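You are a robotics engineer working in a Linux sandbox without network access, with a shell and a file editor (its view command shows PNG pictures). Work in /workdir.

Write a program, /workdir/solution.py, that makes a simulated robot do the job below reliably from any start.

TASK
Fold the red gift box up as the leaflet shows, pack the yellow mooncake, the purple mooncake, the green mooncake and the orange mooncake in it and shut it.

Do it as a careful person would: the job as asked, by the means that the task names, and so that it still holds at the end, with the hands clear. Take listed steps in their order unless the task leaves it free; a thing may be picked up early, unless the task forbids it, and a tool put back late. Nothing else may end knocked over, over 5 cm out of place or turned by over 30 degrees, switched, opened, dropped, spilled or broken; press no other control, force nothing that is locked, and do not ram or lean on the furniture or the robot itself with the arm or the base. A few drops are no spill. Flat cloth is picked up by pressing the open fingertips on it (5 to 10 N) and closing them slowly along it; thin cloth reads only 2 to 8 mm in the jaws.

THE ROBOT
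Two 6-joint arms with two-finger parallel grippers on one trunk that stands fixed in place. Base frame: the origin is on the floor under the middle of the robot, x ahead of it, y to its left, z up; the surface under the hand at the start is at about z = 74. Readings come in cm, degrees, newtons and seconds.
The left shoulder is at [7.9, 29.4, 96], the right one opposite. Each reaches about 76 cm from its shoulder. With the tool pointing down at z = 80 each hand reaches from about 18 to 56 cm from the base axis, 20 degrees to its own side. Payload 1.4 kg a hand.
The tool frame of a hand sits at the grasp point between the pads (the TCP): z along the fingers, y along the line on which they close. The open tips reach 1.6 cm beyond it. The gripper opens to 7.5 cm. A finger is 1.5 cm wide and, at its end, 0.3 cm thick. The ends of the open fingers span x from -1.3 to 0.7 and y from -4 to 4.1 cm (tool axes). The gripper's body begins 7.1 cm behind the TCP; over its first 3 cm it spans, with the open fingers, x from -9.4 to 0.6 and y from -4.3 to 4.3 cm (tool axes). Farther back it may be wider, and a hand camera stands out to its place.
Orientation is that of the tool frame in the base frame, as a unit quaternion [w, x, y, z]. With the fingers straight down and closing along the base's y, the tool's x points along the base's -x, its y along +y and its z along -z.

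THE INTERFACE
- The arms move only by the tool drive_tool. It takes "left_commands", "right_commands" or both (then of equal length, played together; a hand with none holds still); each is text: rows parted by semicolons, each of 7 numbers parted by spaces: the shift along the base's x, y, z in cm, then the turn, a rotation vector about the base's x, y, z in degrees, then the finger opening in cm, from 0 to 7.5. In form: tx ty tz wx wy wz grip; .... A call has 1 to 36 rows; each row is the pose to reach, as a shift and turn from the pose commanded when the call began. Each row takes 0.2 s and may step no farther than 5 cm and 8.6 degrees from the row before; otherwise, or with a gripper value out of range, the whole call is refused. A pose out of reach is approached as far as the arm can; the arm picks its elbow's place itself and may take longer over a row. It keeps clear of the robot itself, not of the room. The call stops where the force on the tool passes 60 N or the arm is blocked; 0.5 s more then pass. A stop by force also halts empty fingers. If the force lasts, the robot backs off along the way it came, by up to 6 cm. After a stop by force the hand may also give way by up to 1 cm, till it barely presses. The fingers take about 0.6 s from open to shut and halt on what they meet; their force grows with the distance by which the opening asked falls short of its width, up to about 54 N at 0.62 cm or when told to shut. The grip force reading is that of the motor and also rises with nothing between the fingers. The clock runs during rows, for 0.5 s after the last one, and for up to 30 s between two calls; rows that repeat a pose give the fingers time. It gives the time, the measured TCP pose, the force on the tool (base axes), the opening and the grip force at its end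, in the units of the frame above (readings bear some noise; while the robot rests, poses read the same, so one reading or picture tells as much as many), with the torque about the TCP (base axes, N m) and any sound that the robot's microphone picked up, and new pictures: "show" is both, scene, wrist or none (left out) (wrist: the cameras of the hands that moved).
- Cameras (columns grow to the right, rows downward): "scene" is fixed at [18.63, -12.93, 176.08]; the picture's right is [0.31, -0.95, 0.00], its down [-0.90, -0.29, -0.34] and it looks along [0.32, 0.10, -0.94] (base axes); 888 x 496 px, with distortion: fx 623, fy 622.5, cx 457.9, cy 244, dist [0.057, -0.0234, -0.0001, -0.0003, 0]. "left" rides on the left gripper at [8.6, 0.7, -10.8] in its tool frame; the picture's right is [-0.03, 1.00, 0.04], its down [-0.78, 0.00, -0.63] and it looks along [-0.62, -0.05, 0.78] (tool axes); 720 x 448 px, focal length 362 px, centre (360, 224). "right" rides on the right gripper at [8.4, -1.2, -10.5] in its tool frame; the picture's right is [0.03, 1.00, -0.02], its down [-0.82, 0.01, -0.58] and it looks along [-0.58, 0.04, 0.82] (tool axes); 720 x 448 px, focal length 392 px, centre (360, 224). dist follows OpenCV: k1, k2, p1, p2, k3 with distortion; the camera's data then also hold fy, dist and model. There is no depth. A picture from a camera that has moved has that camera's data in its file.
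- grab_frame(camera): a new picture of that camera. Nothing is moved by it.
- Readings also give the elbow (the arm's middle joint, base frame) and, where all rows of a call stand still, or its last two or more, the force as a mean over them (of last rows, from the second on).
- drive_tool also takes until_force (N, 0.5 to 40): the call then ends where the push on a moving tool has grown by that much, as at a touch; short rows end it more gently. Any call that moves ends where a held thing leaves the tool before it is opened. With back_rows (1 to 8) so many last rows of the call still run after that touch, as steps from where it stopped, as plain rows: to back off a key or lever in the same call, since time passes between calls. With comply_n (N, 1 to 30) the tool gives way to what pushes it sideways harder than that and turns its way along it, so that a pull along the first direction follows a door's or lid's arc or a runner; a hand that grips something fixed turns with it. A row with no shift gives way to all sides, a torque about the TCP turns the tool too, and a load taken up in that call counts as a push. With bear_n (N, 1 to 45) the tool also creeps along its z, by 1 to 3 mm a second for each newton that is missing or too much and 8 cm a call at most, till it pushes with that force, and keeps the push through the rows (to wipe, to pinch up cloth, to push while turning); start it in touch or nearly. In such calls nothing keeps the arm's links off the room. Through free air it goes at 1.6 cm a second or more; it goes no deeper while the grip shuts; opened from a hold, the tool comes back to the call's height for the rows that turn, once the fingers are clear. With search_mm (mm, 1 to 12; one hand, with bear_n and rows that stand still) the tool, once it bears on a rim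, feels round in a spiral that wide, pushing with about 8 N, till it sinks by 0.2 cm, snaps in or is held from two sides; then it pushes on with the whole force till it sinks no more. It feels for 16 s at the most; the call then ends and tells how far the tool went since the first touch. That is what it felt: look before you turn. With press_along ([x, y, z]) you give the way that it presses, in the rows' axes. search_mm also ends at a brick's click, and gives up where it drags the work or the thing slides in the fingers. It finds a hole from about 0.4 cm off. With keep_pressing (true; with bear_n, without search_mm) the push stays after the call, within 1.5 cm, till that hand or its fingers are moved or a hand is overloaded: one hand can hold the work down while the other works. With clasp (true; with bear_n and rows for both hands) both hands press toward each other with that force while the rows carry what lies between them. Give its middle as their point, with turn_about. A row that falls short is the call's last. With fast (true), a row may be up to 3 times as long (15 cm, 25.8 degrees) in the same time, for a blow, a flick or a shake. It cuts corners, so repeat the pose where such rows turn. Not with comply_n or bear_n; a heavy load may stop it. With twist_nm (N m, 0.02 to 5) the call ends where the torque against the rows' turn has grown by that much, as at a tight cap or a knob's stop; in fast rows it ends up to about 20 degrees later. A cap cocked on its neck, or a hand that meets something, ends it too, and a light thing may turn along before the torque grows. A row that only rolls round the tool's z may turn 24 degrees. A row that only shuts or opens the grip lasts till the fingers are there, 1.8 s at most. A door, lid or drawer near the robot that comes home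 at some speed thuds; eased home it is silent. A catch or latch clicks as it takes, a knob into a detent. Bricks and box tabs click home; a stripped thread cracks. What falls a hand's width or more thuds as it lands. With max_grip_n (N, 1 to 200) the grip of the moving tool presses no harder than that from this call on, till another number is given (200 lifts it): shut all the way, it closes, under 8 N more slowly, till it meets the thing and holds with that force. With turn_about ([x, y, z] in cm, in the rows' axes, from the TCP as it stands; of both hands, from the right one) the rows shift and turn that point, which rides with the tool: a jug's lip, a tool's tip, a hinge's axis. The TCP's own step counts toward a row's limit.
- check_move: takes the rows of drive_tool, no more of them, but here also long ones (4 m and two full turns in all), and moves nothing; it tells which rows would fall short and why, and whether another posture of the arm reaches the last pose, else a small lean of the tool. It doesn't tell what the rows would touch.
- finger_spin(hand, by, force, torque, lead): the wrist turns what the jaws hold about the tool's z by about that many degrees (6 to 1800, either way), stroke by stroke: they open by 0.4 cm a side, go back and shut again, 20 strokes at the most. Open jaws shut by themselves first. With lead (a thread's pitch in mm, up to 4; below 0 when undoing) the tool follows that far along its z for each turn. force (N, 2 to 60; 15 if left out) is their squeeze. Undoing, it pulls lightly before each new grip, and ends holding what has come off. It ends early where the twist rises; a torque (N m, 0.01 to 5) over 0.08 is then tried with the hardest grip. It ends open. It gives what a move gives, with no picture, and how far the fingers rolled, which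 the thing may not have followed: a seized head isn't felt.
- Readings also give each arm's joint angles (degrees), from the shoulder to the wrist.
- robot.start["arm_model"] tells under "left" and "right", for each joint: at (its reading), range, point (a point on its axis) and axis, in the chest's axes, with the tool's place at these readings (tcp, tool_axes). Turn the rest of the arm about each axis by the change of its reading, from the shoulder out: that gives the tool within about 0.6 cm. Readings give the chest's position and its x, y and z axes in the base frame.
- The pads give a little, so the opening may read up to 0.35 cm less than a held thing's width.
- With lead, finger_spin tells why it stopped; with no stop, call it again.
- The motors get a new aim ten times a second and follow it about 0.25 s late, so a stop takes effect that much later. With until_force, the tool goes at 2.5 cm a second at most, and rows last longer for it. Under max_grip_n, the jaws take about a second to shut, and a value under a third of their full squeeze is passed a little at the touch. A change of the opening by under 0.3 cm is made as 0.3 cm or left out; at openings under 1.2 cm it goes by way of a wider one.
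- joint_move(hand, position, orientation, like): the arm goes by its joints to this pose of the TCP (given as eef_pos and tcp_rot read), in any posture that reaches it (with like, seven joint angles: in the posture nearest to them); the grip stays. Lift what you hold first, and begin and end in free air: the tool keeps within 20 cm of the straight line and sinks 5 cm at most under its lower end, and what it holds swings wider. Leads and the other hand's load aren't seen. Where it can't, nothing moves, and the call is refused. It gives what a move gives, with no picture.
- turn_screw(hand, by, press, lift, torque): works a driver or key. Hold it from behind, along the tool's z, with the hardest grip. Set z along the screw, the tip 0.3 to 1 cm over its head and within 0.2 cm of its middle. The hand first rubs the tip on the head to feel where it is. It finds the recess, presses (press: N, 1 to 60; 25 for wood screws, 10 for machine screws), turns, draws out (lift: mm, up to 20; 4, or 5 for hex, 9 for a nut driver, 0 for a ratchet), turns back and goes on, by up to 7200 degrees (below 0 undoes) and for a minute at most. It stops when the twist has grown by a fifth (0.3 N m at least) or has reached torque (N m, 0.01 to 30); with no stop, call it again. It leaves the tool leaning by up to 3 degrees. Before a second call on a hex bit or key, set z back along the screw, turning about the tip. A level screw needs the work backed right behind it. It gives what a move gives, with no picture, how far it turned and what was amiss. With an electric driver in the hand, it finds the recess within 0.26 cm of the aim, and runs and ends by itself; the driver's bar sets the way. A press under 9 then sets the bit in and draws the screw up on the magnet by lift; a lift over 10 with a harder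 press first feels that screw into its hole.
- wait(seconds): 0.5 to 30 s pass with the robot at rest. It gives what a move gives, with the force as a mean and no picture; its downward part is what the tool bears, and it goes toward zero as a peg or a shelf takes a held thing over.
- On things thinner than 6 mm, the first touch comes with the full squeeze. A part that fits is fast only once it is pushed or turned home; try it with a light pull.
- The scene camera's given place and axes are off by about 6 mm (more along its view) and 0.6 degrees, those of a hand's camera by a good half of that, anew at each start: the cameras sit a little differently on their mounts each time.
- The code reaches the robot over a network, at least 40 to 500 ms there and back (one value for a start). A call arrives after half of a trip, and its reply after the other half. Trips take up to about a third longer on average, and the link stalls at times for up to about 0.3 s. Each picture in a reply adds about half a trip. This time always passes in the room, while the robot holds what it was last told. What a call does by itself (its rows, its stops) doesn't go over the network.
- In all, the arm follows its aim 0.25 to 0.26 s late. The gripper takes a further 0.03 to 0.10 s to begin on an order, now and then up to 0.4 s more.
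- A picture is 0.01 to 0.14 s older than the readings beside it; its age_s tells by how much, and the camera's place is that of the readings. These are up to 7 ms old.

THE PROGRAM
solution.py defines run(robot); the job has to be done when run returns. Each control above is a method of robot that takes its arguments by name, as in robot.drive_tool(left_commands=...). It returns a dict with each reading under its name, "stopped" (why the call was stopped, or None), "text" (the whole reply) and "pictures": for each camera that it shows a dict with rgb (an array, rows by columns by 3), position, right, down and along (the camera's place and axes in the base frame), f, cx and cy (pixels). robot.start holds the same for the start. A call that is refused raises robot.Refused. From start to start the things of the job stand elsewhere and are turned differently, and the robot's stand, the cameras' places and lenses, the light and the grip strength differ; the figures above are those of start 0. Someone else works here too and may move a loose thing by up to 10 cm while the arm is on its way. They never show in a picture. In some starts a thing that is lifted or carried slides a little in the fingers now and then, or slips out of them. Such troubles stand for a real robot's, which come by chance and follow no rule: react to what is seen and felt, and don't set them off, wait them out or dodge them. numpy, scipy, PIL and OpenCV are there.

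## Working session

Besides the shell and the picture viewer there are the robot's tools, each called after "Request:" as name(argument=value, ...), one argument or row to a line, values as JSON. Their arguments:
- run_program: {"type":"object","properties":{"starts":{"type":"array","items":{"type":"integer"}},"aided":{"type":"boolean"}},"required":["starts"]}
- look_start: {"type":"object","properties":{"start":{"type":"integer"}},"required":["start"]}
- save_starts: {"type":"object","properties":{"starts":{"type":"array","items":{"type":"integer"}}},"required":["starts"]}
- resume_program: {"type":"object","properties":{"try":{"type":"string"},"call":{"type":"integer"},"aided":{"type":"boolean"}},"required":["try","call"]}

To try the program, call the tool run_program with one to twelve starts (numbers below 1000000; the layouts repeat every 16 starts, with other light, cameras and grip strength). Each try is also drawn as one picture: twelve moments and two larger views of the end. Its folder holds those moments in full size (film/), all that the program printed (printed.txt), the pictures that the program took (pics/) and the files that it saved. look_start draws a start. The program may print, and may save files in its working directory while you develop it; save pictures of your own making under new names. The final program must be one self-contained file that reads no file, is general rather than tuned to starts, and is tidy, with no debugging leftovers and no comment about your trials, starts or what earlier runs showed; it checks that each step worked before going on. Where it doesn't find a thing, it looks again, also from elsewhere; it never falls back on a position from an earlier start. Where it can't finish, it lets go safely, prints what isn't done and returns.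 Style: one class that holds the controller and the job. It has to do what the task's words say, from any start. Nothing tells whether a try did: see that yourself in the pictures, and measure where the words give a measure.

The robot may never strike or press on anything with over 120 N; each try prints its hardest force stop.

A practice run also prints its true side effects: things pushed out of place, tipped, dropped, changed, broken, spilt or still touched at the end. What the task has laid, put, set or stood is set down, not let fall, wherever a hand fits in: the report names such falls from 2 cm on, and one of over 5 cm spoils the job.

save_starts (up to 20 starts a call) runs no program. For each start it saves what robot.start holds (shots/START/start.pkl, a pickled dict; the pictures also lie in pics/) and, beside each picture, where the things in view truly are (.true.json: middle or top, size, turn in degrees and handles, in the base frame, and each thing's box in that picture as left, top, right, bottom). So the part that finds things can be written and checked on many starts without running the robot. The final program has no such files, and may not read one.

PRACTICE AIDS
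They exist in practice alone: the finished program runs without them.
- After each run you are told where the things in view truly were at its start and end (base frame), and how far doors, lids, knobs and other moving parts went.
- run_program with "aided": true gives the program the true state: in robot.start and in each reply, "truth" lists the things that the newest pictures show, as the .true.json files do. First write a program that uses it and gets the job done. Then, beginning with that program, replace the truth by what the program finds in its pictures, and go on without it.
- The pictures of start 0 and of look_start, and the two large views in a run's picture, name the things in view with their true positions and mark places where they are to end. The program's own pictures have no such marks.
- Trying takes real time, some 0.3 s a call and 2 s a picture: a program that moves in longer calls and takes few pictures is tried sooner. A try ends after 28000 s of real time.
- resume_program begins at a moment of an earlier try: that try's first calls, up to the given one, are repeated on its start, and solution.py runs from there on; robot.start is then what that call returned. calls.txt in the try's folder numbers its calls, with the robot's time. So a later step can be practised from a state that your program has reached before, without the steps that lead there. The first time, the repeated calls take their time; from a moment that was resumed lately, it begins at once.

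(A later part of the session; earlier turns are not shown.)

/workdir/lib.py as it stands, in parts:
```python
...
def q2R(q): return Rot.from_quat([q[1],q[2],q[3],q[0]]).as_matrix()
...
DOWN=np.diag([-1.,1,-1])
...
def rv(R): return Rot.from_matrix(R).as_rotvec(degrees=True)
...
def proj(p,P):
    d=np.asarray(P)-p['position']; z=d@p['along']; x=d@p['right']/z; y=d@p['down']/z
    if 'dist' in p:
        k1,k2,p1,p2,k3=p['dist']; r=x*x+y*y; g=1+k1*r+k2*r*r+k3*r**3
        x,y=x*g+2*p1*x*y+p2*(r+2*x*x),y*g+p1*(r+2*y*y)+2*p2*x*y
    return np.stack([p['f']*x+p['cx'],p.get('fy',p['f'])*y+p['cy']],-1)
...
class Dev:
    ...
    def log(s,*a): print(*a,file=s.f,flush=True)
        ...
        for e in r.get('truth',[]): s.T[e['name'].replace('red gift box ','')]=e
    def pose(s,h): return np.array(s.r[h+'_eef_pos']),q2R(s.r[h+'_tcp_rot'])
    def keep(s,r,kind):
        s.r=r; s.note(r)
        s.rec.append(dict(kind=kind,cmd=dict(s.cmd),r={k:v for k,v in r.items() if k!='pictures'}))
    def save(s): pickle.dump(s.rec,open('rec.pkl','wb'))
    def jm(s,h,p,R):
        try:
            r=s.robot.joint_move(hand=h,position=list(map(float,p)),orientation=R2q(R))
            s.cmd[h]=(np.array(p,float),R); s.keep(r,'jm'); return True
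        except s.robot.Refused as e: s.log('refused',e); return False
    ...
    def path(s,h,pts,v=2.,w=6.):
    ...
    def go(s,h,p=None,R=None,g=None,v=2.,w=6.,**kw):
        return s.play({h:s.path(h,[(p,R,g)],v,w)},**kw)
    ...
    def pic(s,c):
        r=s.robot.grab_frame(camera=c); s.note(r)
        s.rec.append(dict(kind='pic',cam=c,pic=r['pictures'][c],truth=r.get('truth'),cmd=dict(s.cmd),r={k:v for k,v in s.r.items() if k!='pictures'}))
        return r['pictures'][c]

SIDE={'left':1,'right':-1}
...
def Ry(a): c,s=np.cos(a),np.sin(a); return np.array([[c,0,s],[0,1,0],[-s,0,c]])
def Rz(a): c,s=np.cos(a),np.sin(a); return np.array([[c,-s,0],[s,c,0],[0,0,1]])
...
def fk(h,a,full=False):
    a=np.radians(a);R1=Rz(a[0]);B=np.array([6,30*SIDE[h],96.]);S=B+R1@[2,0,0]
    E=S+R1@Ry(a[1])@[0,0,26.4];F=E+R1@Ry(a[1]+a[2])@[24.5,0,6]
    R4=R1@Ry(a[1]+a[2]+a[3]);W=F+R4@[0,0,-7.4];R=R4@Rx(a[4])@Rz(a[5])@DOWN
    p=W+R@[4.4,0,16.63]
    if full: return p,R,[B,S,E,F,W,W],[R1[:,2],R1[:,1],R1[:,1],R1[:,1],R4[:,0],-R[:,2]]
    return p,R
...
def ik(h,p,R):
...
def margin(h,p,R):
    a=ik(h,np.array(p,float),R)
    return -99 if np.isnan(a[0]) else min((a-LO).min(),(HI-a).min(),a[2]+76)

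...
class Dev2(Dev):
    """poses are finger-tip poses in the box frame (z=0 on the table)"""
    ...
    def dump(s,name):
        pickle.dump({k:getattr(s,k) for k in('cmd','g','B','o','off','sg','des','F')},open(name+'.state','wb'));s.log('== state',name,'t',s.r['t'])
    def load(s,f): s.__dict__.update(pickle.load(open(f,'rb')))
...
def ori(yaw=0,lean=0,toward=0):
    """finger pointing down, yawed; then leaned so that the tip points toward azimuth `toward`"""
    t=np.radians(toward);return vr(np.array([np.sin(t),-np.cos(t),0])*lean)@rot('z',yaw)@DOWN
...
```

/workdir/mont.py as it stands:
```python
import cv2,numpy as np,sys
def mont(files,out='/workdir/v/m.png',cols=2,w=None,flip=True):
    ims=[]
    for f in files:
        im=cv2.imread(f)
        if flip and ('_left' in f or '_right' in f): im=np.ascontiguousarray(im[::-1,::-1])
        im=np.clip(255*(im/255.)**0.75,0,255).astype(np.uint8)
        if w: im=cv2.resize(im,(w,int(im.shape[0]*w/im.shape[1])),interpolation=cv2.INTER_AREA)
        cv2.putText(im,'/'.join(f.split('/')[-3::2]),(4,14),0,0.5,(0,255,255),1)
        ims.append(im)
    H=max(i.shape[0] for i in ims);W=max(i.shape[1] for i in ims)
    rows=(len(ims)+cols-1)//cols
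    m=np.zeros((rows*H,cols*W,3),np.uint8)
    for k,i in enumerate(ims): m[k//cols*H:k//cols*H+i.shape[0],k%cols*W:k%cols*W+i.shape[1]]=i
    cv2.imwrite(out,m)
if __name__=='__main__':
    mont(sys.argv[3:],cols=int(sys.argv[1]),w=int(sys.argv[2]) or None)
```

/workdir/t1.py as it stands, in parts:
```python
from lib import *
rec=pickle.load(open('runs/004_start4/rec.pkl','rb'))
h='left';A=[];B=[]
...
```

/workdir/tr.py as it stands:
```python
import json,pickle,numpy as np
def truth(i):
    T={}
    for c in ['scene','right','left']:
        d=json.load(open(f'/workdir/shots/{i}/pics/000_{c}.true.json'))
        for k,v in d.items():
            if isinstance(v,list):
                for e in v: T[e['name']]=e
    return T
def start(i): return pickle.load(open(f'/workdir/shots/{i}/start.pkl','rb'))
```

Request:
run_program(
  starts=[6],
  aided=true,
)

```text
start 6: the program ran to its end; ended at 49 s after 448 calls; force stops 0; side effects: none; picture: runs/011_start6/film.png
truly, at the start (base frame, cm): red gift box middle [45.2, 13.5, 73.2], turned -53.0 degrees; yellow mooncake middle [69.6, -20.7, 74.2], turned 40.0 degrees; red gift box inside top [45.5, 13.8, 73.4], turned -53.0 degrees; purple mooncake middle [53.0, 46.9, 74.2], turned -135.0 degrees; green mooncake middle [58.6, -10.8, 74.2], turned 88.0 degrees; orange mooncake middle [39.5, 40.7, 74.2], turned -163.0 degrees; red gift box left inner wall middle [33.1, 29.3, 73.2], turned to 0.0 degrees (shut 90.0, open 0.0); red gift box left wall top middle [35.2, 26.6, 73.2], turned to 0.0 degrees (shut 90.0, open 0.0); red gift box left outer wall middle [37.3, 23.8, 73.2], turned to 0.0 degrees (shut 90.0, open 0.0); red gift box left back ear middle [45.2, 29.1, 73.2], turned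 to 0.0 degrees (shut 90.0, open 0.0); red gift box left front ear middle [30.2, 17.6, 73.2], turned to -0.0 degrees (shut 90.0, open 0.0); red gift box left lid wing middle [53.6, 33.9, 73.2], turned to 0.0 degrees (shut 90.0, open 0.0)
truly, at the end (base frame, cm): red gift box middle [45.2, 13.5, 73.2], turned -53.0 degrees; yellow mooncake middle [69.6, -20.7, 74.2], turned 40.0 degrees; red gift box inside top [45.5, 13.8, 73.4], turned -53.0 degrees; purple mooncake middle [53.0, 46.9, 74.2], turned -135.0 degrees; green mooncake middle [58.6, -10.8, 74.2], turned 88.0 degrees; orange mooncake middle [39.5, 40.7, 74.2], turned -163.0 degrees; red gift box left inner wall middle [33.1, 29.3, 73.2], turned to 0.0 degrees (shut 90.0, open 0.0); red gift box left wall top middle [35.2, 26.6, 73.2], turned to 0.0 degrees (shut 90.0, open 0.0); red gift box left outer wall middle [37.3, 23.8, 73.2], turned to 0.0 degrees (shut 90.0, open 0.0); red gift box left back ear middle [45.2, 29.1, 73.2], turned to 0.0 degrees (shut 90.0, open 0.0); red gift box left front ear middle [30.2, 17.6, 73.2], turned to -0.0 degrees (shut 90.0, open 0.0); red gift box left lid wing middle [53.6, 33.9, 73.2], turned to 0.0 degrees (shut 90.0, open 0.0); red gift box back wall middle [52.8, 19.4, 73.2], turned to -0.0 degrees (shut 90.0, open 0.0); red gift box front wall middle [37.6, 7.7, 73.2], turned to 0.0 degrees (shut 90.0, open 0.0); red gift box lid middle [60.2, 25.1, 73.2], turned to -0.0 degrees (shut 90.0, open 0.0); red gift box right front ear middle [45.2, -2.0, 73.2], turned to -0.0 degrees (shut 90.0, open 0.0)
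truly, parts that move: red gift box left inner wall turns from 90 (shut) to 0 (open) degrees: 0 at the start, 0 to 0 on the way, 0 at the end; red gift box left wall top turns from 90 (shut) to 0 (open) degrees: 0 at the start, 0 to 0 on the way, 0 at the end; red gift box left outer wall turns from 90 (shut) to 0 (open) degrees: 0 at the start, 0 to 0 on the way, 0 at the end; red gift box left back ear turns from 90 (shut) to 0 (open) degrees: 0 at the start, 0 to 0 on the way, 0 at the end; red gift box left front ear turns from 90 (shut) to 0 (open) degrees: -0 at the start, -0 to -0 on the way, -0 at the end; red gift box left lid wing turns from 90 (shut) to 0 (open) degrees: 0 at the start, 0 to 0 on the way, 0 at the end; red gift box back wall turns from 90 (shut) to 0 (open) degrees: -0 at the start, -0 to -0 on the way, -0 at the end; red gift box front wall turns from 90 (shut) to 0 (open) degrees: 0 at the start, 0 to 0 on the way, 0 at the end
```

```bash
cd /workdir; D=$(ls -d runs/* | tail -1); cat $D/log.txt | cut -c1-420
```

```text
every row is in reach
every row is in reach
left hand would fall short: row 21 (row 21: the arm would meet the other arm; short by 0.3 cm and 0.0 degrees; another posture of the arm reaches the last pose)
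every row is in reach
every row is in reach
every row is in reach
every row is in reach
every row is in reach
every row is in reach
every row is in reach
left hand would fall short: row 20, 21, 22, 23, 24, 25, 26, 27, 28, 29, 30, 31, 32, 33, 34, 35, 36 (row 20: the arm would meet the robot's body; short by 0.8 cm and 0.0 degrees; no clear posture reaches the last pose from here)
right hand would fall short: row 23, 24, 25, 26, 27, 28, 29, 30, 31, 32, 33, 34, 35, 36 (row 23: the arm would meet the robot's body; short by 0.3 cm and 0.0 degrees; no clear posture reaches the last pose from here)
left hand would fall short: row 21, 22, 23, 24, 25, 26, 27, 28, 29, 30, 31, 32, 33, 34, 35, 36 (row 21: the arm would meet the robot's body; short by 0.6 cm and 0.0 degrees; no clear posture reaches the last pose from here)
right hand would fall short: row 19, 20, 21, 22, 23, 24, 25, 26, 27, 28, 29, 30, 31, 32, 33, 34, 35, 36 (row 19: the arm would meet the robot's body; short by 1.0 cm and 0.0 degrees; no clear posture reaches the last pose from here)
left hand would fall short: row 19, 20, 21, 22, 23, 24, 25, 26, 27, 28, 29, 30, 31, 32, 33, 34, 35, 36 (row 19: the arm would meet the robot's body; short by 0.6 cm and 0.0 degrees; no clear posture reaches the last pose from here)
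78.20651412010193
```

```bash
cd /workdir; cat > solution.py <<'E'
import sys; sys.path.insert(0,'/workdir')
from lib import *
def run(robot):
    d=Dev2(robot);rng=np.random.default_rng(1)
    d.jm(L,[36,36,86],DOWN);d.jm(Rr,[36,-30,86],DOWN)
    def txt(h,rows):
        p0,R0=d.cmd[h];return ';'.join(' '.join('%.3f'%x for x in [*(p-p0),*rv(R@R0.T),g]) for p,R,g in rows)
    out=[];t0=time.time()
    for g,N in ((0,32),(7.5,8)):
      d.go(L,g=g);d.go(Rr,g=g)
      for m in range(N):
        while 1:
            c=np.array([rng.uniform(38,46),rng.uniform(-10,0),84]);Rq=ori(rng.uniform(-70,140),rng.uniform(0,65),90+rng.uniform(-70,70))
            if margin(Rr,c,Rq)>5 and d.jm(Rr,c,Rq): break
        d.go(Rr);d.go(Rr)
        if m%4==0: d.pic(L)
        n=0
        while n<20:
            Rl=ori(rng.uniform(-140,70),rng.uniform(0,65),-90+rng.uniform(-70,70))
            o=np.array([rng.uniform(-12,12),0,rng.uniform(-7,7)]);s0=rng.uniform(22,24)
            A=[(c+o+[0,s0-.7*k,0],Rl,g) for k in range(36)]
            if min(margin(L,*A[k][:2]) for k in(0,35))<3: continue
            r=robot.check_move(left_commands=txt(L,A));n+=1
            out.append((A,d.pose(Rr),d.cmd[Rr],r['text']))
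    d.log(time.time()-t0);d.save()
    pickle.dump(out,open('chk.pkl','wb'))
E
```

```text
(no output)
```

Request:
run_program(
  starts=[6],
)

```text
start 6: the program ran to its end; ended at 193 s after 936 calls; force stops 0; side effects: none; picture: runs/012_start6/film.png
truly, at the start (base frame, cm): red gift box middle [45.2, 13.5, 73.2], turned -53.0 degrees; yellow mooncake middle [69.6, -20.7, 74.2], turned 40.0 degrees; red gift box inside top [45.5, 13.8, 73.4], turned -53.0 degrees; purple mooncake middle [53.0, 46.9, 74.2], turned -135.0 degrees; green mooncake middle [58.6, -10.8, 74.2], turned 88.0 degrees; orange mooncake middle [39.5, 40.7, 74.2], turned -163.0 degrees; red gift box left inner wall middle [33.1, 29.3, 73.2], turned to 0.0 degrees (shut 90.0, open 0.0); red gift box left wall top middle [35.2, 26.6, 73.2], turned to 0.0 degrees (shut 90.0, open 0.0); red gift box left outer wall middle [37.3, 23.8, 73.2], turned to 0.0 degrees (shut 90.0, open 0.0); red gift box left back ear middle [45.2, 29.1, 73.2], turned to 0.0 degrees (shut 90.0, open 0.0); red gift box left front ear middle [30.2, 17.6, 73.2], turned to -0.0 degrees (shut 90.0, open 0.0); red gift box left lid wing middle [53.6, 33.9, 73.2], turned to 0.0 degrees (shut 90.0, open 0.0)
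truly, at the end (base frame, cm): red gift box middle [45.2, 13.5, 73.2], turned -53.0 degrees; yellow mooncake middle [69.6, -20.7, 74.2], turned 40.0 degrees; red gift box inside top [45.5, 13.8, 73.4], turned -53.0 degrees; purple mooncake middle [53.0, 46.9, 74.2], turned -135.0 degrees; green mooncake middle [58.6, -10.8, 74.2], turned 88.0 degrees; orange mooncake middle [39.5, 40.7, 74.2], turned -163.0 degrees; red gift box right front ear middle [45.2, -2.0, 73.2], turned to -0.0 degrees (shut 90.0, open 0.0); red gift box left inner wall middle [33.1, 29.3, 73.2], turned to 0.0 degrees (shut 90.0, open 0.0); red gift box left wall top middle [35.2, 26.6, 73.2], turned to 0.0 degrees (shut 90.0, open 0.0); red gift box right outer wall middle [53.1, 3.2, 73.2], turned to 0.0 degrees (shut 90.0, open 0.0); red gift box right wall top middle [55.2, 0.4, 73.2], turned to 0.0 degrees (shut 90.0, open 0.0); red gift box left back ear middle [45.2, 29.1, 73.2], turned to 0.0 degrees (shut 90.0, open 0.0); red gift box left outer wall middle [37.3, 23.8, 73.2], turned to 0.0 degrees (shut 90.0, open 0.0); red gift box front wall middle [37.6, 7.7, 73.2], turned to 0.0 degrees (shut 90.0, open 0.0); red gift box right inner wall middle [57.3, -2.3, 73.2], turned to 0.0 degrees (shut 90.0, open 0.0); red gift box left lid wing middle [53.6, 33.9, 73.2], turned to 0.0 degrees (shut 90.0, open 0.0)
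truly, parts that move: red gift box left inner wall turns from 90 (shut) to 0 (open) degrees: 0 at the start, 0 to 0 on the way, 0 at the end; red gift box left wall top turns from 90 (shut) to 0 (open) degrees: 0 at the start, 0 to 0 on the way, 0 at the end; red gift box left outer wall turns from 90 (shut) to 0 (open) degrees: 0 at the start, 0 to 0 on the way, 0 at the end; red gift box left back ear turns from 90 (shut) to 0 (open) degrees: 0 at the start, 0 to 0 on the way, 0 at the end; red gift box left front ear turns from 90 (shut) to 0 (open) degrees: -0 at the start, -0 to -0 on the way, -0 at the end; red gift box left lid wing turns from 90 (shut) to 0 (open) degrees: 0 at the start, 0 to 0 on the way, 0 at the end; red gift box back wall turns from 90 (shut) to 0 (open) degrees: -0 at the start, -0 to -0 on the way, -0 at the end; red gift box lid turns from 90 (shut) to 0 (open) degrees: -0 at the start, -0 to -0 on the way, -0 at the end
```

```bash
cd /workdir; cat > t2.py <<'E'
from lib import *
from tr import *
import cv2
rec=[e for e in pickle.load(open('runs/004_start4/rec.pkl','rb')) if e['kind']=='pic']
def plane(pic,p,R,ax,off,rng,S=30):
    (a0,a1),(b0,b1)=rng
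    u,v=np.meshgrid(np.arange(int((a1-a0)*S))/S+a0,np.arange(int((b1-b0)*S))/S+b0)
    P=np.zeros(u.shape+(3,))+off;P[...,ax]=u;P[...,2]=v
    uv=proj(pic,p+P@R.T).astype(np.float32)
    o=cv2.remap(pic['rgb'][...,::-1].copy(),uv[...,0],uv[...,1],cv2.INTER_CUBIC)
    o=(255*(o/255.)**.5).astype(np.uint8)
    for a in range(a0,a1,2):
        cv2.putText(o,str(a),(int((a-a0)*S),12),0,.45,(255,0,0))
        for b in range(b0,b1,2):
            cv2.circle(o,(int((a-a0)*S),int((b-b0)*S)),1,(255,255,0),-1)
            cv2.putText(o,str(b),(0,int((b-b0)*S)),0,.45,(255,0,0))
    return o
ims=[]
for k,ax,off,rng in((1,0,[0,0,0],(-12,12)),(7,1,[0.5,0,0],(-6,6))):
    e=rec[k];ims.append(plane(e['pic'],np.array(e['r']['left_eef_pos']),q2R(e['r']['left_tcp_rot']),ax,off,(rng,(-18,4))))
s=start(10);ims.append(plane(s['pictures']['scene'],np.array(s['left_eef_pos']),q2R(s['left_tcp_rot']),0,[0,4,0],((-12,4),(-18,4))))
cv2.imwrite('v/m.png',np.hstack(ims))
for i in range(0,24,2):
    s=start(i);print([np.round(q2R(s[h+'_tcp_rot']).T@(s['pictures'][h]['position']-s[h+'_eef_pos']),1) for h in SIDE],end=' ')
E
python3 t2.py
```

```text
[array([  8.5,   0.8, -10.8]), array([  8.4,  -1.2, -10.5])] [array([  7.8,   0.6, -11. ]), array([  8.9,  -0.6, -11. ])] [array([  8. ,   0.9, -10.8]), array([  7.5,  -0.4, -10.3])] [array([  8.6,   1.3, -10.8]), array([  8.6,  -1.3, -10.6])] [array([  8.2,   0.8, -10.8]), array([  8.4,  -0.6, -10.8])] [array([  8.3,   0.9, -10.6]), array([  8.7,  -0.6, -11. ])] [array([  8. ,   1.4, -10.7]), array([  7.9,  -0.9, -10.7])] [array([  8.4,   0.3, -10.8]), array([  8.2,  -0.6, -10.7])] [array([  7.9,   1.5, -10.8]), array([  7.9,  -1.5, -10.4])] [array([  7.9,   1.3, -10.7]), array([  8.3,  -0.3, -10.5])] [array([  8. ,   0.7, -10.8]), array([  8.6,  -1.3, -11.1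])] [array([  8.1,   0.3, -11. ]), array([  8.3,  -1.4, -10.8])] 
```

View /workdir/v/m.png

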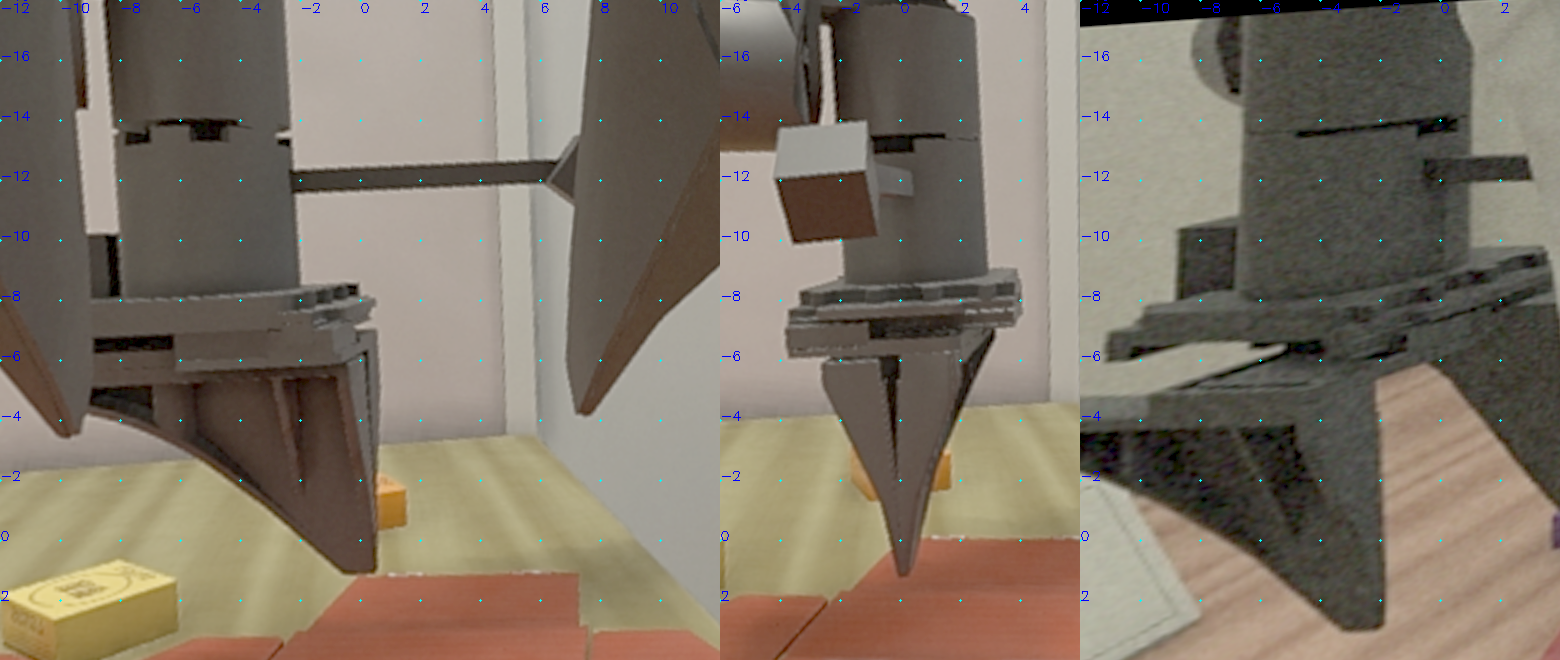

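```bash
cd /workdir; cat > col.py <<'E'
from lib import *
def line(a,b,r0,r1,n): return np.c_[np.linspace(a,b,n),np.linspace(r0,r1,n)]
FING=np.vstack([line([.3,.2,1.35],[-.6,1.2,-5],.25,1.2,9),line([-.4,.2,1.35],[-5,1,-3.8],.25,1.,9),line([-1.2,.5,-1],[-2.8,1.2,-5],.5,1.2,4),line([-6.5,1.1,-5.1],[-8.3,1.1,-5.4],1.1,1.1,2),[[-4.6,1.2,-5.4,1.2]]])
PLATE=np.array([[x,y,-7.4,1.2] for x in(-.6,-3.1,-5.7,-8.2) for y in(-3.2,-1.1,1.1,3.2)])
MOT=line([-4.4,0,-10.5],[-4.4,0,-18],3.,3.,4)
CAM=np.vstack([line([0,0,-11.7],[7,0,-11.7],.8,.8,5),[[9,0,-11.7,1.8]]])
WR=np.vstack([line([6,0,-7.4],[8,0,-7.4],3.4,3.4,2),line([0,-1,0],[0,1,0],3.6,3.6,2),[[3,0,-3,3]]])
FA=line([3,0,6],[22,0,6],3.3,3.,8)
UA=line([0,0,0],[0,0,26.4],4.2,4.5,9)
def spheres(h,a,g):
    p,R,P,A=fk(h,a,True);ar=np.radians(a);R1=Rz(ar[0])
    f1=FING+[0,g/2,0,0];f2=f1*[1,-1,1,1];c=CAM.copy();c[:,1]=SIDE[h]*(c[:,0]+4.4)/13
    parts=[('fing',np.vstack([f1,f2]),p,R),('plate',PLATE,p,R),('mot',MOT,p,R),('cam',c,p,R),('wr',WR,P[3],R1@Ry(ar[1:4].sum())),('fa',FA,P[2],R1@Ry(ar[1:3].sum())),('ua',UA,P[1],R1@Ry(ar[1]))]
    return {n:np.c_[S[:,:3]@Q.T+o,S[:,3]] for n,S,o,Q in parts}
def gap(A,B):
    return {(n,m):(np.linalg.norm(a[:,None,:3]-b[None,:,:3],axis=2)-a[:,None,3]-b[None,:,3]).min() for n,a in A.items() for m,b in B.items()}
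E
cat > t3.py <<'E'
from col import *
import re,collections
D=pickle.load(open('runs/012_start6/chk.pkl','rb'))
st=collections.defaultdict(list);free=collections.defaultdict(list)
for A,pm,pc,t in D:
    m=re.search(r'\(row (\d+): the arm would meet the other arm; short by ([\d.]+)',t)
    g=A[0][2];B=spheres(Rr,ik(Rr,*pm),g)
    if m and int(m[1])>1:
        k=int(m[1])-1;p,R,g=A[k]
        G=gap(spheres(L,ik(L,p+[0,float(m[2]),0],R),g),B);n=min(G,key=G.get);st[tuple(sorted(n))].append(G[n])
    elif t.startswith('every'):
        b=[]
        for p,R,g in A[::2]:
            G=gap(spheres(L,ik(L,p,R),g),B);n=min(G,key=G.get);b.append((G[n],n))
        v,n=min(b);free[tuple(sorted(n))].append(v)
for n,v in sorted(st.items()): print(n,len(v),np.percentile(v,[0,10,50,90,100]),'free',np.sort(free[n])[:4])
D=pickle.load(open('runs/011_start6/chk.pkl','rb'))
pts=[]
for h,A,B,t in D:
    m=re.search(r"\(row (\d+): the arm would meet the robot's body; short by ([\d.]+)",t)
    if h!='arms' and m and int(m[1])>1:
        p,R,g=A[int(m[1])-1];S=spheres(h,ik(h,p+[float(m[2]),0,0],R),g);S.pop('ua');pts.append(S)
from scipy.optimize import least_squares
def f(x,names=False):
    o=[]
    for S in pts:
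        G={n:(np.hypot(np.maximum(a[:,0]-x[0],0),np.maximum(np.maximum(a[:,2]-x[1],x[2]-a[:,2]),0))-a[:,3]).min() for n,a in S.items()};n=min(G,key=G.get)
        o.append((n,round(G[n],1)) if names else G[n]-x[3])
    return o
r=least_squares(f,[15,89,85,2],loss='soft_l1',f_scale=.3);print(r.x,len(pts))
o=f(r.x,True)
for n in set(x[0] for x in o): print(n,np.sort([v for m,v in o if m==n]))
print(collections.Counter(re.sub(r'[\d.]+','',t.split('(')[1].split(';')[0]) for h,A,B,t in D if h!='arms' and '(' in t))
E
python3 t3.py
```

```text
('cam', 'cam') 2 [-1.39 -1.27 -0.81 -0.36 -0.24] free [-1.7   0.19  0.28  0.88]
('cam', 'fing') 11 [-2.31 -1.8  -1.21 -0.92 -0.2 ] free [-2.54 -2.43 -2.32 -2.19]
('cam', 'mot') 9 [-3.71 -2.37 -1.14 -0.07  0.51] free [-2.72 -2.   -1.08 -0.74]
('cam', 'plate') 15 [-2.68 -1.95 -1.44 -0.2   2.84] free [-2.56 -2.54 -2.35 -2.28]
('cam', 'wr') 30 [-1.94 -1.31 -0.29  0.09  0.4 ] free [-0.64 -0.59 -0.16 -0.08]
('fa', 'wr') 3 [-0.18 -0.05  0.45  0.87  0.98] free [1.28 1.86]
('fing', 'fing') 32 [-2.03 -1.9  -1.25 -0.1   0.19] free [-2.07 -1.98 -1.94 -1.93]
('fing', 'mot') 23 [-3.5  -2.74 -1.79 -0.29  0.9 ] free [-3.08 -2.93 -2.71 -2.41]
('fing', 'plate') 101 [-2.11 -1.88 -1.34 -0.32  0.86] free [-2.02 -2.   -1.96 -1.91]
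('fing', 'wr') 11 [-0.52 -0.42  0.11  0.58  0.64] free [1.32]
('mot', 'plate') 11 [-3.63 -3.34 -2.8  -1.67 -1.46] free [-2.1]
('mot', 'wr') 14 [-0.94 -0.84 -0.39  0.03  0.6 ] free [0.97]
('plate', 'plate') 26 [-2.19 -1.74 -1.43 -0.21  0.72] free [-2.01 -1.84 -1.82 -1.71]
('plate', 'wr') 35 [-1.59 -0.68  0.04  0.79  1.09] free [-0.18  0.05  0.84  0.96]
('ua', 'wr') 1 [2.52 2.52 2.52 2.52 2.52] free [10.04]
('wr', 'wr') 68 [-1.88 -1.54 -0.62  0.54  1.12] free [1.01]
[20.24 88.52 82.27 -1.21] 113
plate [-1.2 -1.2 -1.2 -1.2 -1.2 -1.2 -1.2 -1.2  0.7]
mot [-3.  -2.9 -2.2 -2.1 -1.9 -1.8 -1.8 -1.7 -1.2]
fing [-1.2 -1.2 -1.2 -1.2 -1.2 -1.2 -1.2 -1.2 -1.2 -1.2 -1.2 -1.2 -1.2 -1.2 -1.2 -1.2 -1.2 -1.2 -1.2 -1.2 -1.2 -1.2 -1.2 -1.2 -1.2 -1.2 -1.2 -1.2 -1.2 -1.2 -1.2 -1.2 -1.2 -1.2 -1.1 -1.1 -1.1 -1.1 -1.1
 -1.1 -1.1 -1.1 -1.1 -1.1 -1.  -1.  -1.  -1.  -1.  -1.  -1.  -1.  -0.8 -0.8 -0.8 -0.8 -0.7 -0.7 -0.7 -0.7 -0.7 -0.7 -0.7 -0.6 -0.6 -0.6 -0.6 -0.5  0.2  0.3  0.5  1.2]
cam [-1.8 -1.8 -1.8 -1.8 -1.8 -1.8 -1.8 -1.8 -1.8 -1.8 -1.8 -1.8 -1.8 -1.8 -1.8 -1.8 -1.8 -1.8 -1.8 -1.8 -1.8 -1.6 -1.4]
Counter({"row : the arm would meet the robot's body": 118})
```

```bash
cd /workdir; cat > t3.py <<'E'
from col import *
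from tr import *
import re,collections,cv2
D=pickle.load(open('runs/011_start6/chk.pkl','rb'))
pts=[]
for h,A,B,t in D:
    m=re.search(r"\(row (\d+): the arm would meet the robot's body; short by ([\d.]+)",t)
    if h!='arms' and m and int(m[1])>1:
        p,R,g=A[int(m[1])-1];S=spheres(h,ik(h,p+[float(m[2]),0,0],R),g);S.pop('ua');pts.append(S)
from scipy.optimize import least_squares
def sd(a,x):
    q=np.c_[a[:,0]-x[0],np.maximum(a[:,2]-x[1],x[2]-a[:,2]),np.abs(a[:,1])-x[3]]
    return (np.linalg.norm(np.maximum(q,0),axis=1)+np.minimum(q.max(1),0)-a[:,3]).min()
def f(x,names=False):
    o=[]
    for S in pts:
        G={n:sd(a,x) for n,a in S.items()};n=min(G,key=G.get)
        o.append((n,round(G[n],1)) if names else G[n])
    return o
r=least_squares(f,[14,89,85,40],loss='soft_l1',f_scale=.3);print(r.x,len(pts))
o=f(r.x,True)
for n in set(x[0] for x in o): print(n,np.percentile([v for m,v in o if m==n],[0,25,50,75,100]))
def ray(p,uv):
    K=np.array([[p['f'],0,p['cx']],[0,p['fy'],p['cy']],[0,0,1]]);x=cv2.undistortPoints(np.array([[uv]],float),K,p['dist'])[0,0]
    return p['along']+x[0]*p['right']+x[1]*p['down']
for z in (86,88,89.3):
  for i,uv in((7,(1189-888,1622-1488)),(7,(1076-888,1650-1488)),(12,(163,1132-992)),(12,(41,1196-992)),(6,(356,1682-1488)),(6,(452,1933-1488)),(3,(1400-888,927-496))):
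    p=start(i)['pictures']['scene'];r=ray(p,uv);print(np.round(p['position']+r*(z-p['position'][2])/r[2],1)[:2],end='')
  print()
# table corners and leaflet foot
for i,uvs in((2,((326,15),(846,238),(153,250),(612,227),(664,105),(462,30))),(6,((477,17),(708,292),(549,416),(573,230),(502,140))),(9,((57,12),(706,40),(727,399),(259,126),(476,127))),(11,((70,36),(700,16),(22,392),(289,123),(499,114)))):
    p=start(i)['pictures']['scene'];z=truth(i)['red gift box']['foot_top_z'][0]
    for uv in uvs:
        r=ray(p,uv);print(np.round(p['position']+r*(z-p['position'][2])/r[2],1)[:2],end='')
    print(truth(i)['red gift box']['centre'])
E
python3 t3.py
```

```text
[16.55 85.52 77.7  42.69] 113
fing [-0.6 -0.1  0.1  0.2  5.2]
cam [-0.6 -0.5 -0.4 -0.3 -0.2]
plate [-0.5 -0.2 -0.1  0.   2.1]
[17.3 43.1][-8.8 42.6][15.1 42. ][-8.5 41.6][17.4 40.6][ 16.3 -41.7][ 15.7 -42.1]
[17.7 41.7][-7.9 41.2][15.4 40.2][-7.7 39.8][17.7 39.8][ 16.6 -40.8][ 15.5 -42. ]
[18.  40.8][-7.3 40.3][15.5 39. ][-7.2 38.6][17.9 39.3][ 16.8 -40.3][ 15.4 -41.9]
[68.4 79.1][ 99.3 -48.2][-0.2 61.3][69.  -9.5][102.3   0.2][87.5 50.7][31.3, 3.1, 75.1]
[82.9 90.2][114.6 -34.6][ 47.7 -51.3][82.7  2.5][72.9 43.3][45.2, 13.5, 73.2]
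[76.8 81.9][ 95.9 -45.3][ 27.4 -55.4][61.3 37.3][69.3 -3.9][34.4, 10.7, 73.5]
[97.3 77.2][107.7 -52.7][26.7 69.6][79.9 31.2][ 83.7 -11. ][45.4, 11.4, 74.9]
```

```bash
cd /workdir; cat >> col.py <<'E'
def beam(S):
    o={}
    for n,a in S.items():
        if n=='ua': continue
        q=np.c_[a[:,0]-16.6,np.maximum(a[:,2]-85.8,77.5-a[:,2]),np.abs(a[:,1])-42.7]
        o[n]=(np.linalg.norm(np.maximum(q,0),axis=1)+np.minimum(q.max(1),0)-a[:,3]).min()
    return o
def least(G):
    n=min(G,key=G.get);return n,round(float(G[n]),1)
def pair(o,yaw,l,r):
    B=rot('z',yaw);S={};out=[]
    for h,(p,R,g) in((L,l),(Rr,r)):
        R=B@R;p=np.array(o)+B@np.array(p,float)-R@TIP;a=ik(h,p,R);S[h]=spheres(h,a,g)
        out+=[np.round(a),least(beam(S[h]))]
    return least(gap(S[L],S[Rr])),*out
E
python3 -c "
from col import *
for ra in ((60,35,90),(30,35,90),(90,35,90)):
  r=([0,-2,0],ori(*ra),0)
  for l in (([-13,3,0],ori(-90,5,0),0),([-6,3,3],ori(-90,15,-70),0),([-2,5,3],ori(-90,25,-70),0),([9,16,0],ori(0,5,-90),0),([9,6,3],ori(0,15,-90),0)):
    print(ra,*pair([41,5,74],2,l,r))
"
```

```text
(60, 35, 90) (('wr', 'wr'), 4.1) [-53.  33.  28. -64.   4. -35.] ('plate', 6.2) [ 34.  51.  -1. -70.  29.  22.] ('cam', 19.6)
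(60, 35, 90) (('wr', 'wr'), 1.1) [-39.  28.  27. -68.  -7. -48.] ('plate', 13.1) [ 34.  51.  -1. -70.  29.  22.] ('cam', 19.6)
(60, 35, 90) (('plate', 'plate'), 0.9) [-30.  26.  31. -78. -15. -56.] ('plate', 16.4) [ 34.  51.  -1. -70.  29.  22.] ('cam', 19.6)
(60, 35, 90) (('plate', 'fing'), 12.5) [ -8.  60. -24. -37.  -5.  10.] ('cam', 22.0) [ 34.  51.  -1. -70.  29.  22.] ('cam', 19.6)
(60, 35, 90) (('plate', 'fing'), 5.6) [-16.  61. -31. -34. -14.  19.] ('cam', 22.5) [ 34.  51.  -1. -70.  29.  22.] ('cam', 19.6)
(30, 35, 90) (('wr', 'wr'), 5.5) [-53.  33.  28. -64.   4. -35.] ('plate', 6.2) [ 32.  53.  -4. -68.  30.  -5.] ('cam', 15.8)
(30, 35, 90) (('wr', 'wr'), 2.5) [-39.  28.  27. -68.  -7. -48.] ('plate', 13.1) [ 32.  53.  -4. -68.  30.  -5.] ('cam', 15.8)
(30, 35, 90) (('fing', 'plate'), 3.5) [-30.  26.  31. -78. -15. -56.] ('plate', 16.4) [ 32.  53.  -4. -68.  30.  -5.] ('cam', 15.8)
(30, 35, 90) (('plate', 'plate'), 13.4) [ -8.  60. -24. -37.  -5.  10.] ('cam', 22.0) [ 32.  53.  -4. -68.  30.  -5.] ('cam', 15.8)
(30, 35, 90) (('plate', 'plate'), 5.6) [-16.  61. -31. -34. -14.  19.] ('cam', 22.5) [ 32.  53.  -4. -68.  30.  -5.] ('cam', 15.8)
(90, 35, 90) (('wr', 'wr'), 2.3) [-53.  33.  28. -64.   4. -35.] ('plate', 6.2) [ 37.  47.   5. -74.  28.  50.] ('plate', 20.0)
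(90, 35, 90) (('plate', 'plate'), -1.0) [-39.  28.  27. -68.  -7. -48.] ('plate', 13.1) [ 37.  47.   5. -74.  28.  50.] ('plate', 20.0)
(90, 35, 90) (('fing', 'plate'), -1.0) [-30.  26.  31. -78. -15. -56.] ('plate', 16.4) [ 37.  47.   5. -74.  28.  50.] ('plate', 20.0)
(90, 35, 90) (('plate', 'fing'), 13.1) [ -8.  60. -24. -37.  -5.  10.] ('cam', 22.0) [ 37.  47.   5. -74.  28.  50.] ('plate', 20.0)
(90, 35, 90) (('plate', 'plate'), 6.2) [-16.  61. -31. -34. -14.  19.] ('cam', 22.5) [ 37.  47.   5. -74.  28.  50.] ('plate', 20.0)
```

```bash
cd /workdir; python3 - <<'E'
s=open('solution.py').read()
s=s.replace("[([3,-4,12],ori(90,20,120),0),([3,-1,3],)]","[([0,-4,12],ori(30,35,90),0),([0,-2,3],)]").replace("d.mv(Rr,([3,-1,0],))","d.mv(Rr,([0,-2,0.3],))")
s=s.replace("[-6.4,2.5,0]","[-6.4,2.2,0]").replace("for x in (2,0,-1.5,-3,-4.5):","if u[0]: H[1]+=5\n        for x in (2,0,-1.5,-3,-4.5):")
open('solution.py','w').write(s)
E
```

```text
(no output)
```

Request:
run_program(
  starts=[0],
  aided=true,
)

```text
start 0: the program ran to its end; ended at 212 s after 936 calls; force stops 0; side effects: none; picture: runs/013_start0/film.png
truly, at the start (base frame, cm): red gift box middle [41.1, 4.8, 74.2], turned -88.0 degrees; yellow mooncake middle [48.2, 31.4, 75.2], turned -49.0 degrees; red gift box inside top [41.5, 4.8, 74.3], turned -88.0 degrees; purple mooncake middle [59.1, -26.0, 75.2], turned -62.0 degrees; green mooncake middle [50.6, 41.9, 75.2], turned 158.0 degrees; orange mooncake middle [30.7, -20.9, 75.2], turned 83.0 degrees; red gift box right front ear middle [32.0, -7.8, 74.2], turned to -0.0 degrees (shut 90.0, open 0.0); red gift box front wall middle [31.6, 4.5, 74.2], turned to 0.0 degrees (shut 90.0, open 0.0); red gift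 box left front ear middle [31.3, 16.9, 74.2], turned to -0.0 degrees (shut 90.0, open 0.0); red gift box left wall top middle [40.6, 21.3, 74.2], turned to 0.0 degrees (shut 90.0, open 0.0); red gift box left outer wall middle [40.7, 17.8, 74.2], turned to 0.0 degrees (shut 90.0, open 0.0); red gift box left inner wall middle [40.5, 24.7, 74.2], turned to 0.0 degrees (shut 90.0, open 0.0); red gift box right outer wall middle [41.5, -8.2, 74.2], turned to 0.0 degrees (shut 90.0, open 0.0); red gift box right wall top middle [41.6, -11.7, 74.2], turned to 0.0 degrees (shut 90.0, open 0.0); red gift box right inner wall middle [41.7, -15.1, 74.2], turned to 0.0 degrees (shut 90.0, open 0.0); red gift box left back ear middle [50.1, 17.4, 74.2], turned to 0.0 degrees (shut 90.0, open 0.0)
truly, at the end (base frame, cm): red gift box middle [41.1, 4.8, 74.2], turned -88.0 degrees; yellow mooncake middle [48.2, 31.4, 75.2], turned -49.0 degrees; red gift box inside top [41.5, 4.8, 74.3], turned -88.0 degrees; purple mooncake middle [59.1, -26.0, 75.2], turned -62.0 degrees; green mooncake middle [50.6, 41.9, 75.2], turned 158.0 degrees; red gift box right outer wall middle [41.5, -8.2, 74.2], turned to 0.0 degrees (shut 90.0, open 0.0); red gift box right wall top middle [41.6, -11.7, 74.2], turned to 0.0 degrees (shut 90.0, open 0.0); red gift box right back ear middle [50.9, -7.3, 74.2], turned to 0.0 degrees (shut 90.0, open 0.0); red gift box right inner wall middle [41.7, -15.1, 74.2], turned to 0.0 degrees (shut 90.0, open 0.0); red gift box right front ear middle [32.0, -7.8, 74.2], turned to -0.0 degrees (shut 90.0, open 0.0); red gift box back wall middle [50.6, 5.1, 74.2], turned to -0.0 degrees (shut 90.0, open 0.0); red gift box left inner wall middle [40.5,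 24.7, 74.2], turned to 0.0 degrees (shut 90.0, open 0.0); red gift box front wall middle [31.6, 4.5, 74.2], turned to 0.0 degrees (shut 90.0, open 0.0); red gift box left wall top middle [40.6, 21.3, 74.2], turned to 0.0 degrees (shut 90.0, open 0.0); red gift box right lid wing middle [60.5, -5.7, 74.2], turned to 0.0 degrees (shut 90.0, open 0.0); red gift box lid middle [60.0, 5.4, 74.2], turned to -0.0 degrees (shut 90.0, open 0.0)
truly, parts that move: red gift box right front ear turns from 90 (shut) to 0 (open) degrees: -0 at the start, -0 to -0 on the way, -0 at the end; red gift box front wall turns from 90 (shut) to 0 (open) degrees: 0 at the start, 0 to 0 on the way, 0 at the end; red gift box left front ear turns from 90 (shut) to 0 (open) degrees: -0 at the start, -0 to -0 on the way, -0 at the end; red gift box left wall top turns from 90 (shut) to 0 (open) degrees: 0 at the start, 0 to 0 on the way, 0 at the end; red gift box left outer wall turns from 90 (shut) to 0 (open) degrees: 0 at the start, 0 to 0 on the way, 0 at the end; red gift box left inner wall turns from 90 (shut) to 0 (open) degrees: 0 at the start, 0 to 0 on the way, 0 at the end; red gift box right outer wall turns from 90 (shut) to 0 (open) degrees: 0 at the start, 0 to 0 on the way, 0 at the end; red gift box right wall top turns from 90 (shut) to 0 (open) degrees: 0 at the start, 0 to 0 on the way, 0 at the end
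```

```bash
cd /workdir; D=$(ls -d runs/* | tail -1); cat $D/log.txt | sed 's/box \[0.  0.  0.2\] yaw -8. tilt 0//'; python3 mont.py 3 500 $(ls $D/pics/*.png | tail -7 | head -6)
```

```text
207.0692856311798
```

View /workdir/v/m.png

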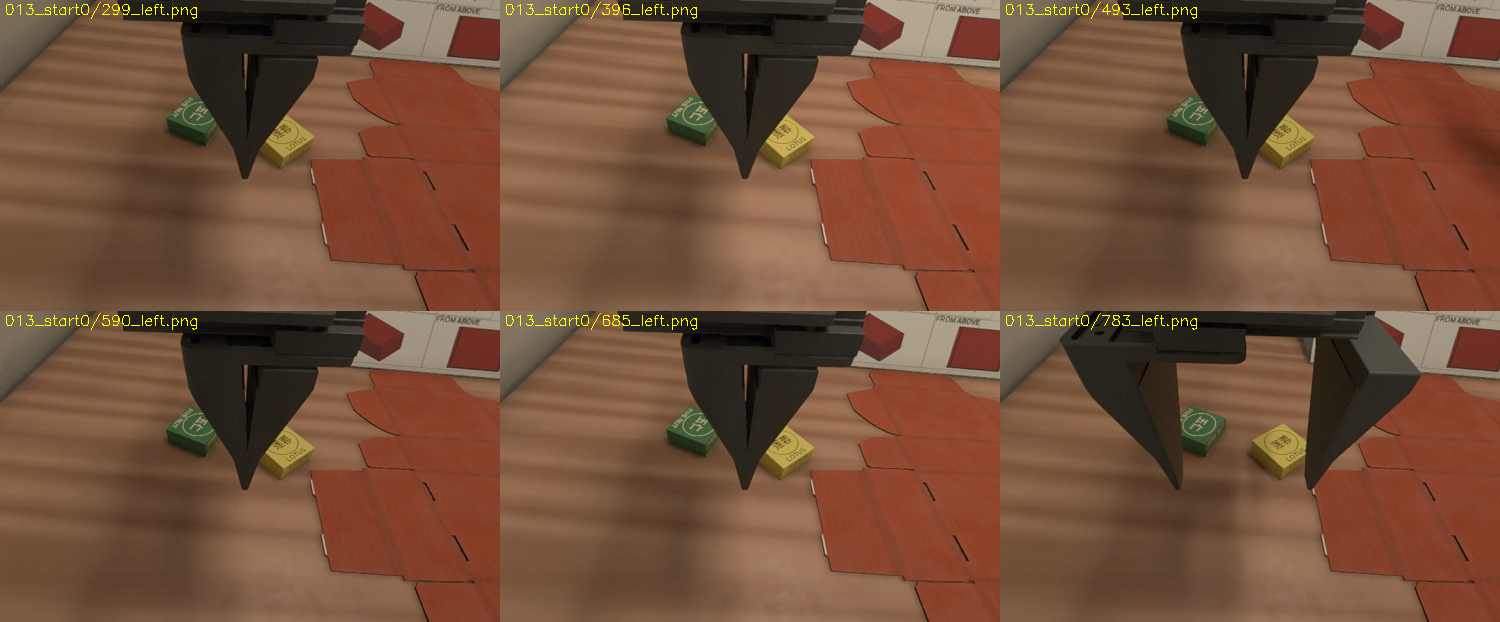

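```bash
cd /workdir; python3 - <<'E'
s=open('runs/010_start0/solution.py').read()
s=s.replace("[([3,-4,12],ori(90,20,120),0),([3,-1,3],)]","[([0,-4,12],ori(30,35,90),0),([0,-2,3],)]").replace("d.mv(Rr,([3,-1,0],))","d.mv(Rr,([0,-2,0.3],))")
s=s.replace("[-6.4,2.5,0]","[-6.4,2.2,0]").replace("for x in (2,0,-1.5,-3,-4.5):","if u[0]: H[1]+=5\n        for x in (2,0,-1.5,-3,-4.5):")
open('solution.py','w').write(s)
E
```

```text
(no output)
```

Request:
run_program(
  starts=[0],
  aided=true,
)

```text
start 0: the program ran to its end; ended at 148 s after 70 calls; force stops 0; side effects: moon box is still touched; picture: runs/014_start0/film.png
truly, at the start (base frame, cm): red gift box middle [41.1, 4.8, 74.2], turned -88.0 degrees; yellow mooncake middle [48.2, 31.4, 75.2], turned -49.0 degrees; red gift box inside top [41.5, 4.8, 74.3], turned -88.0 degrees; purple mooncake middle [59.1, -26.0, 75.2], turned -62.0 degrees; green mooncake middle [50.6, 41.9, 75.2], turned 158.0 degrees; orange mooncake middle [30.7, -20.9, 75.2], turned 83.0 degrees; red gift box right front ear middle [32.0, -7.8, 74.2], turned to -0.0 degrees (shut 90.0, open 0.0); red gift box front wall middle [31.6, 4.5, 74.2], turned to 0.0 degrees (shut 90.0, open 0.0); red gift box left front ear middle [31.3, 16.9, 74.2], turned to -0.0 degrees (shut 90.0, open 0.0); red gift box left wall top middle [40.6, 21.3, 74.2], turned to 0.0 degrees (shut 90.0, open 0.0); red gift box left outer wall middle [40.7, 17.8, 74.2], turned to 0.0 degrees (shut 90.0, open 0.0); red gift box left inner wall middle [40.5, 24.7, 74.2], turned to 0.0 degrees (shut 90.0, open 0.0); red gift box right outer wall middle [41.5, -8.2, 74.2], turned to 0.0 degrees (shut 90.0, open 0.0); red gift box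 right wall top middle [41.6, -11.7, 74.2], turned to 0.0 degrees (shut 90.0, open 0.0); red gift box right inner wall middle [41.7, -15.1, 74.2], turned to 0.0 degrees (shut 90.0, open 0.0); red gift box left back ear middle [50.1, 17.4, 74.2], turned to 0.0 degrees (shut 90.0, open 0.0)
truly, at the end (base frame, cm): red gift box middle [41.1, 4.8, 74.2], turned -88.0 degrees; yellow mooncake middle [48.2, 31.4, 75.2], turned -49.0 degrees; red gift box inside top [41.5, 4.8, 74.3], turned -88.0 degrees; purple mooncake middle [59.1, -26.0, 75.2], turned -62.0 degrees; green mooncake middle [50.6, 41.9, 75.2], turned 158.0 degrees; red gift box right outer wall middle [41.5, -8.2, 74.2], turned to 0.0 degrees (shut 90.0, open 0.0); red gift box front wall middle [31.6, 4.6, 74.2], turned to 0.5 degrees (shut 90.0, open 0.0); red gift box back wall middle [50.7, 5.1, 74.2], turned to 0.0 degrees (shut 90.0, open 0.0); red gift box left back ear middle [50.2, 17.4, 74.7], turned to 10.9 degrees (shut 90.0, open 0.0); red gift box right front ear middle [32.0, -7.8, 74.2], turned to -0.0 degrees (shut 90.0, open 0.0); red gift box right back ear middle [50.9, -7.3, 74.2], turned to 0.0 degrees (shut 90.0, open 0.0); red gift box left wall top middle [40.6, 21.3, 74.2], turned to -0.0 degrees (shut 90.0, open 0.0); red gift box left inner wall middle [40.5, 24.7, 74.2], turned to 0.0 degrees (shut 90.0, open 0.0); red gift box left outer wall middle [40.7, 17.8, 74.2], turned to 0.0 degrees (shut 90.0, open 0.0); red gift box left lid wing middle [59.8, 16.4, 74.2], turned to 0.0 degrees (shut 90.0, open 0.0); red gift box right inner wall middle [41.6, -15.1, 74.2], turned to -0.0 degrees (shut 90.0, open 0.0)
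truly, parts that move: red gift box right front ear turns from 90 (shut) to 0 (open) degrees: -0 at the start, -0 to -0 on the way, -0 at the end; red gift box front wall turns from 90 (shut) to 0 (open) degrees: 0 at the start, 0 to 5.1 on the way, 0.5 at the end; red gift box left front ear turns from 90 (shut) to 0 (open) degrees: -0 at the start, -0 to -0 on the way, 0 at the end; red gift box left wall top turns from 90 (shut) to 0 (open) degrees: 0 at the start, 0 to 0 on the way, -0 at the end; red gift box left outer wall turns from 90 (shut) to 0 (open) degrees: 0 at the start, 0 to 0 on the way, 0 at the end; red gift box left inner wall turns from 90 (shut) to 0 (open) degrees: 0 at the start, 0 to 0 on the way, 0 at the end; red gift box right outer wall turns from 90 (shut) to 0 (open) degrees: 0 at the start, 0 to 0 on the way, 0 at the end; red gift box right wall top turns from 90 (shut) to 0 (open) degrees: 0 at the start, 0 to 0 on the way, -0 at the end
```

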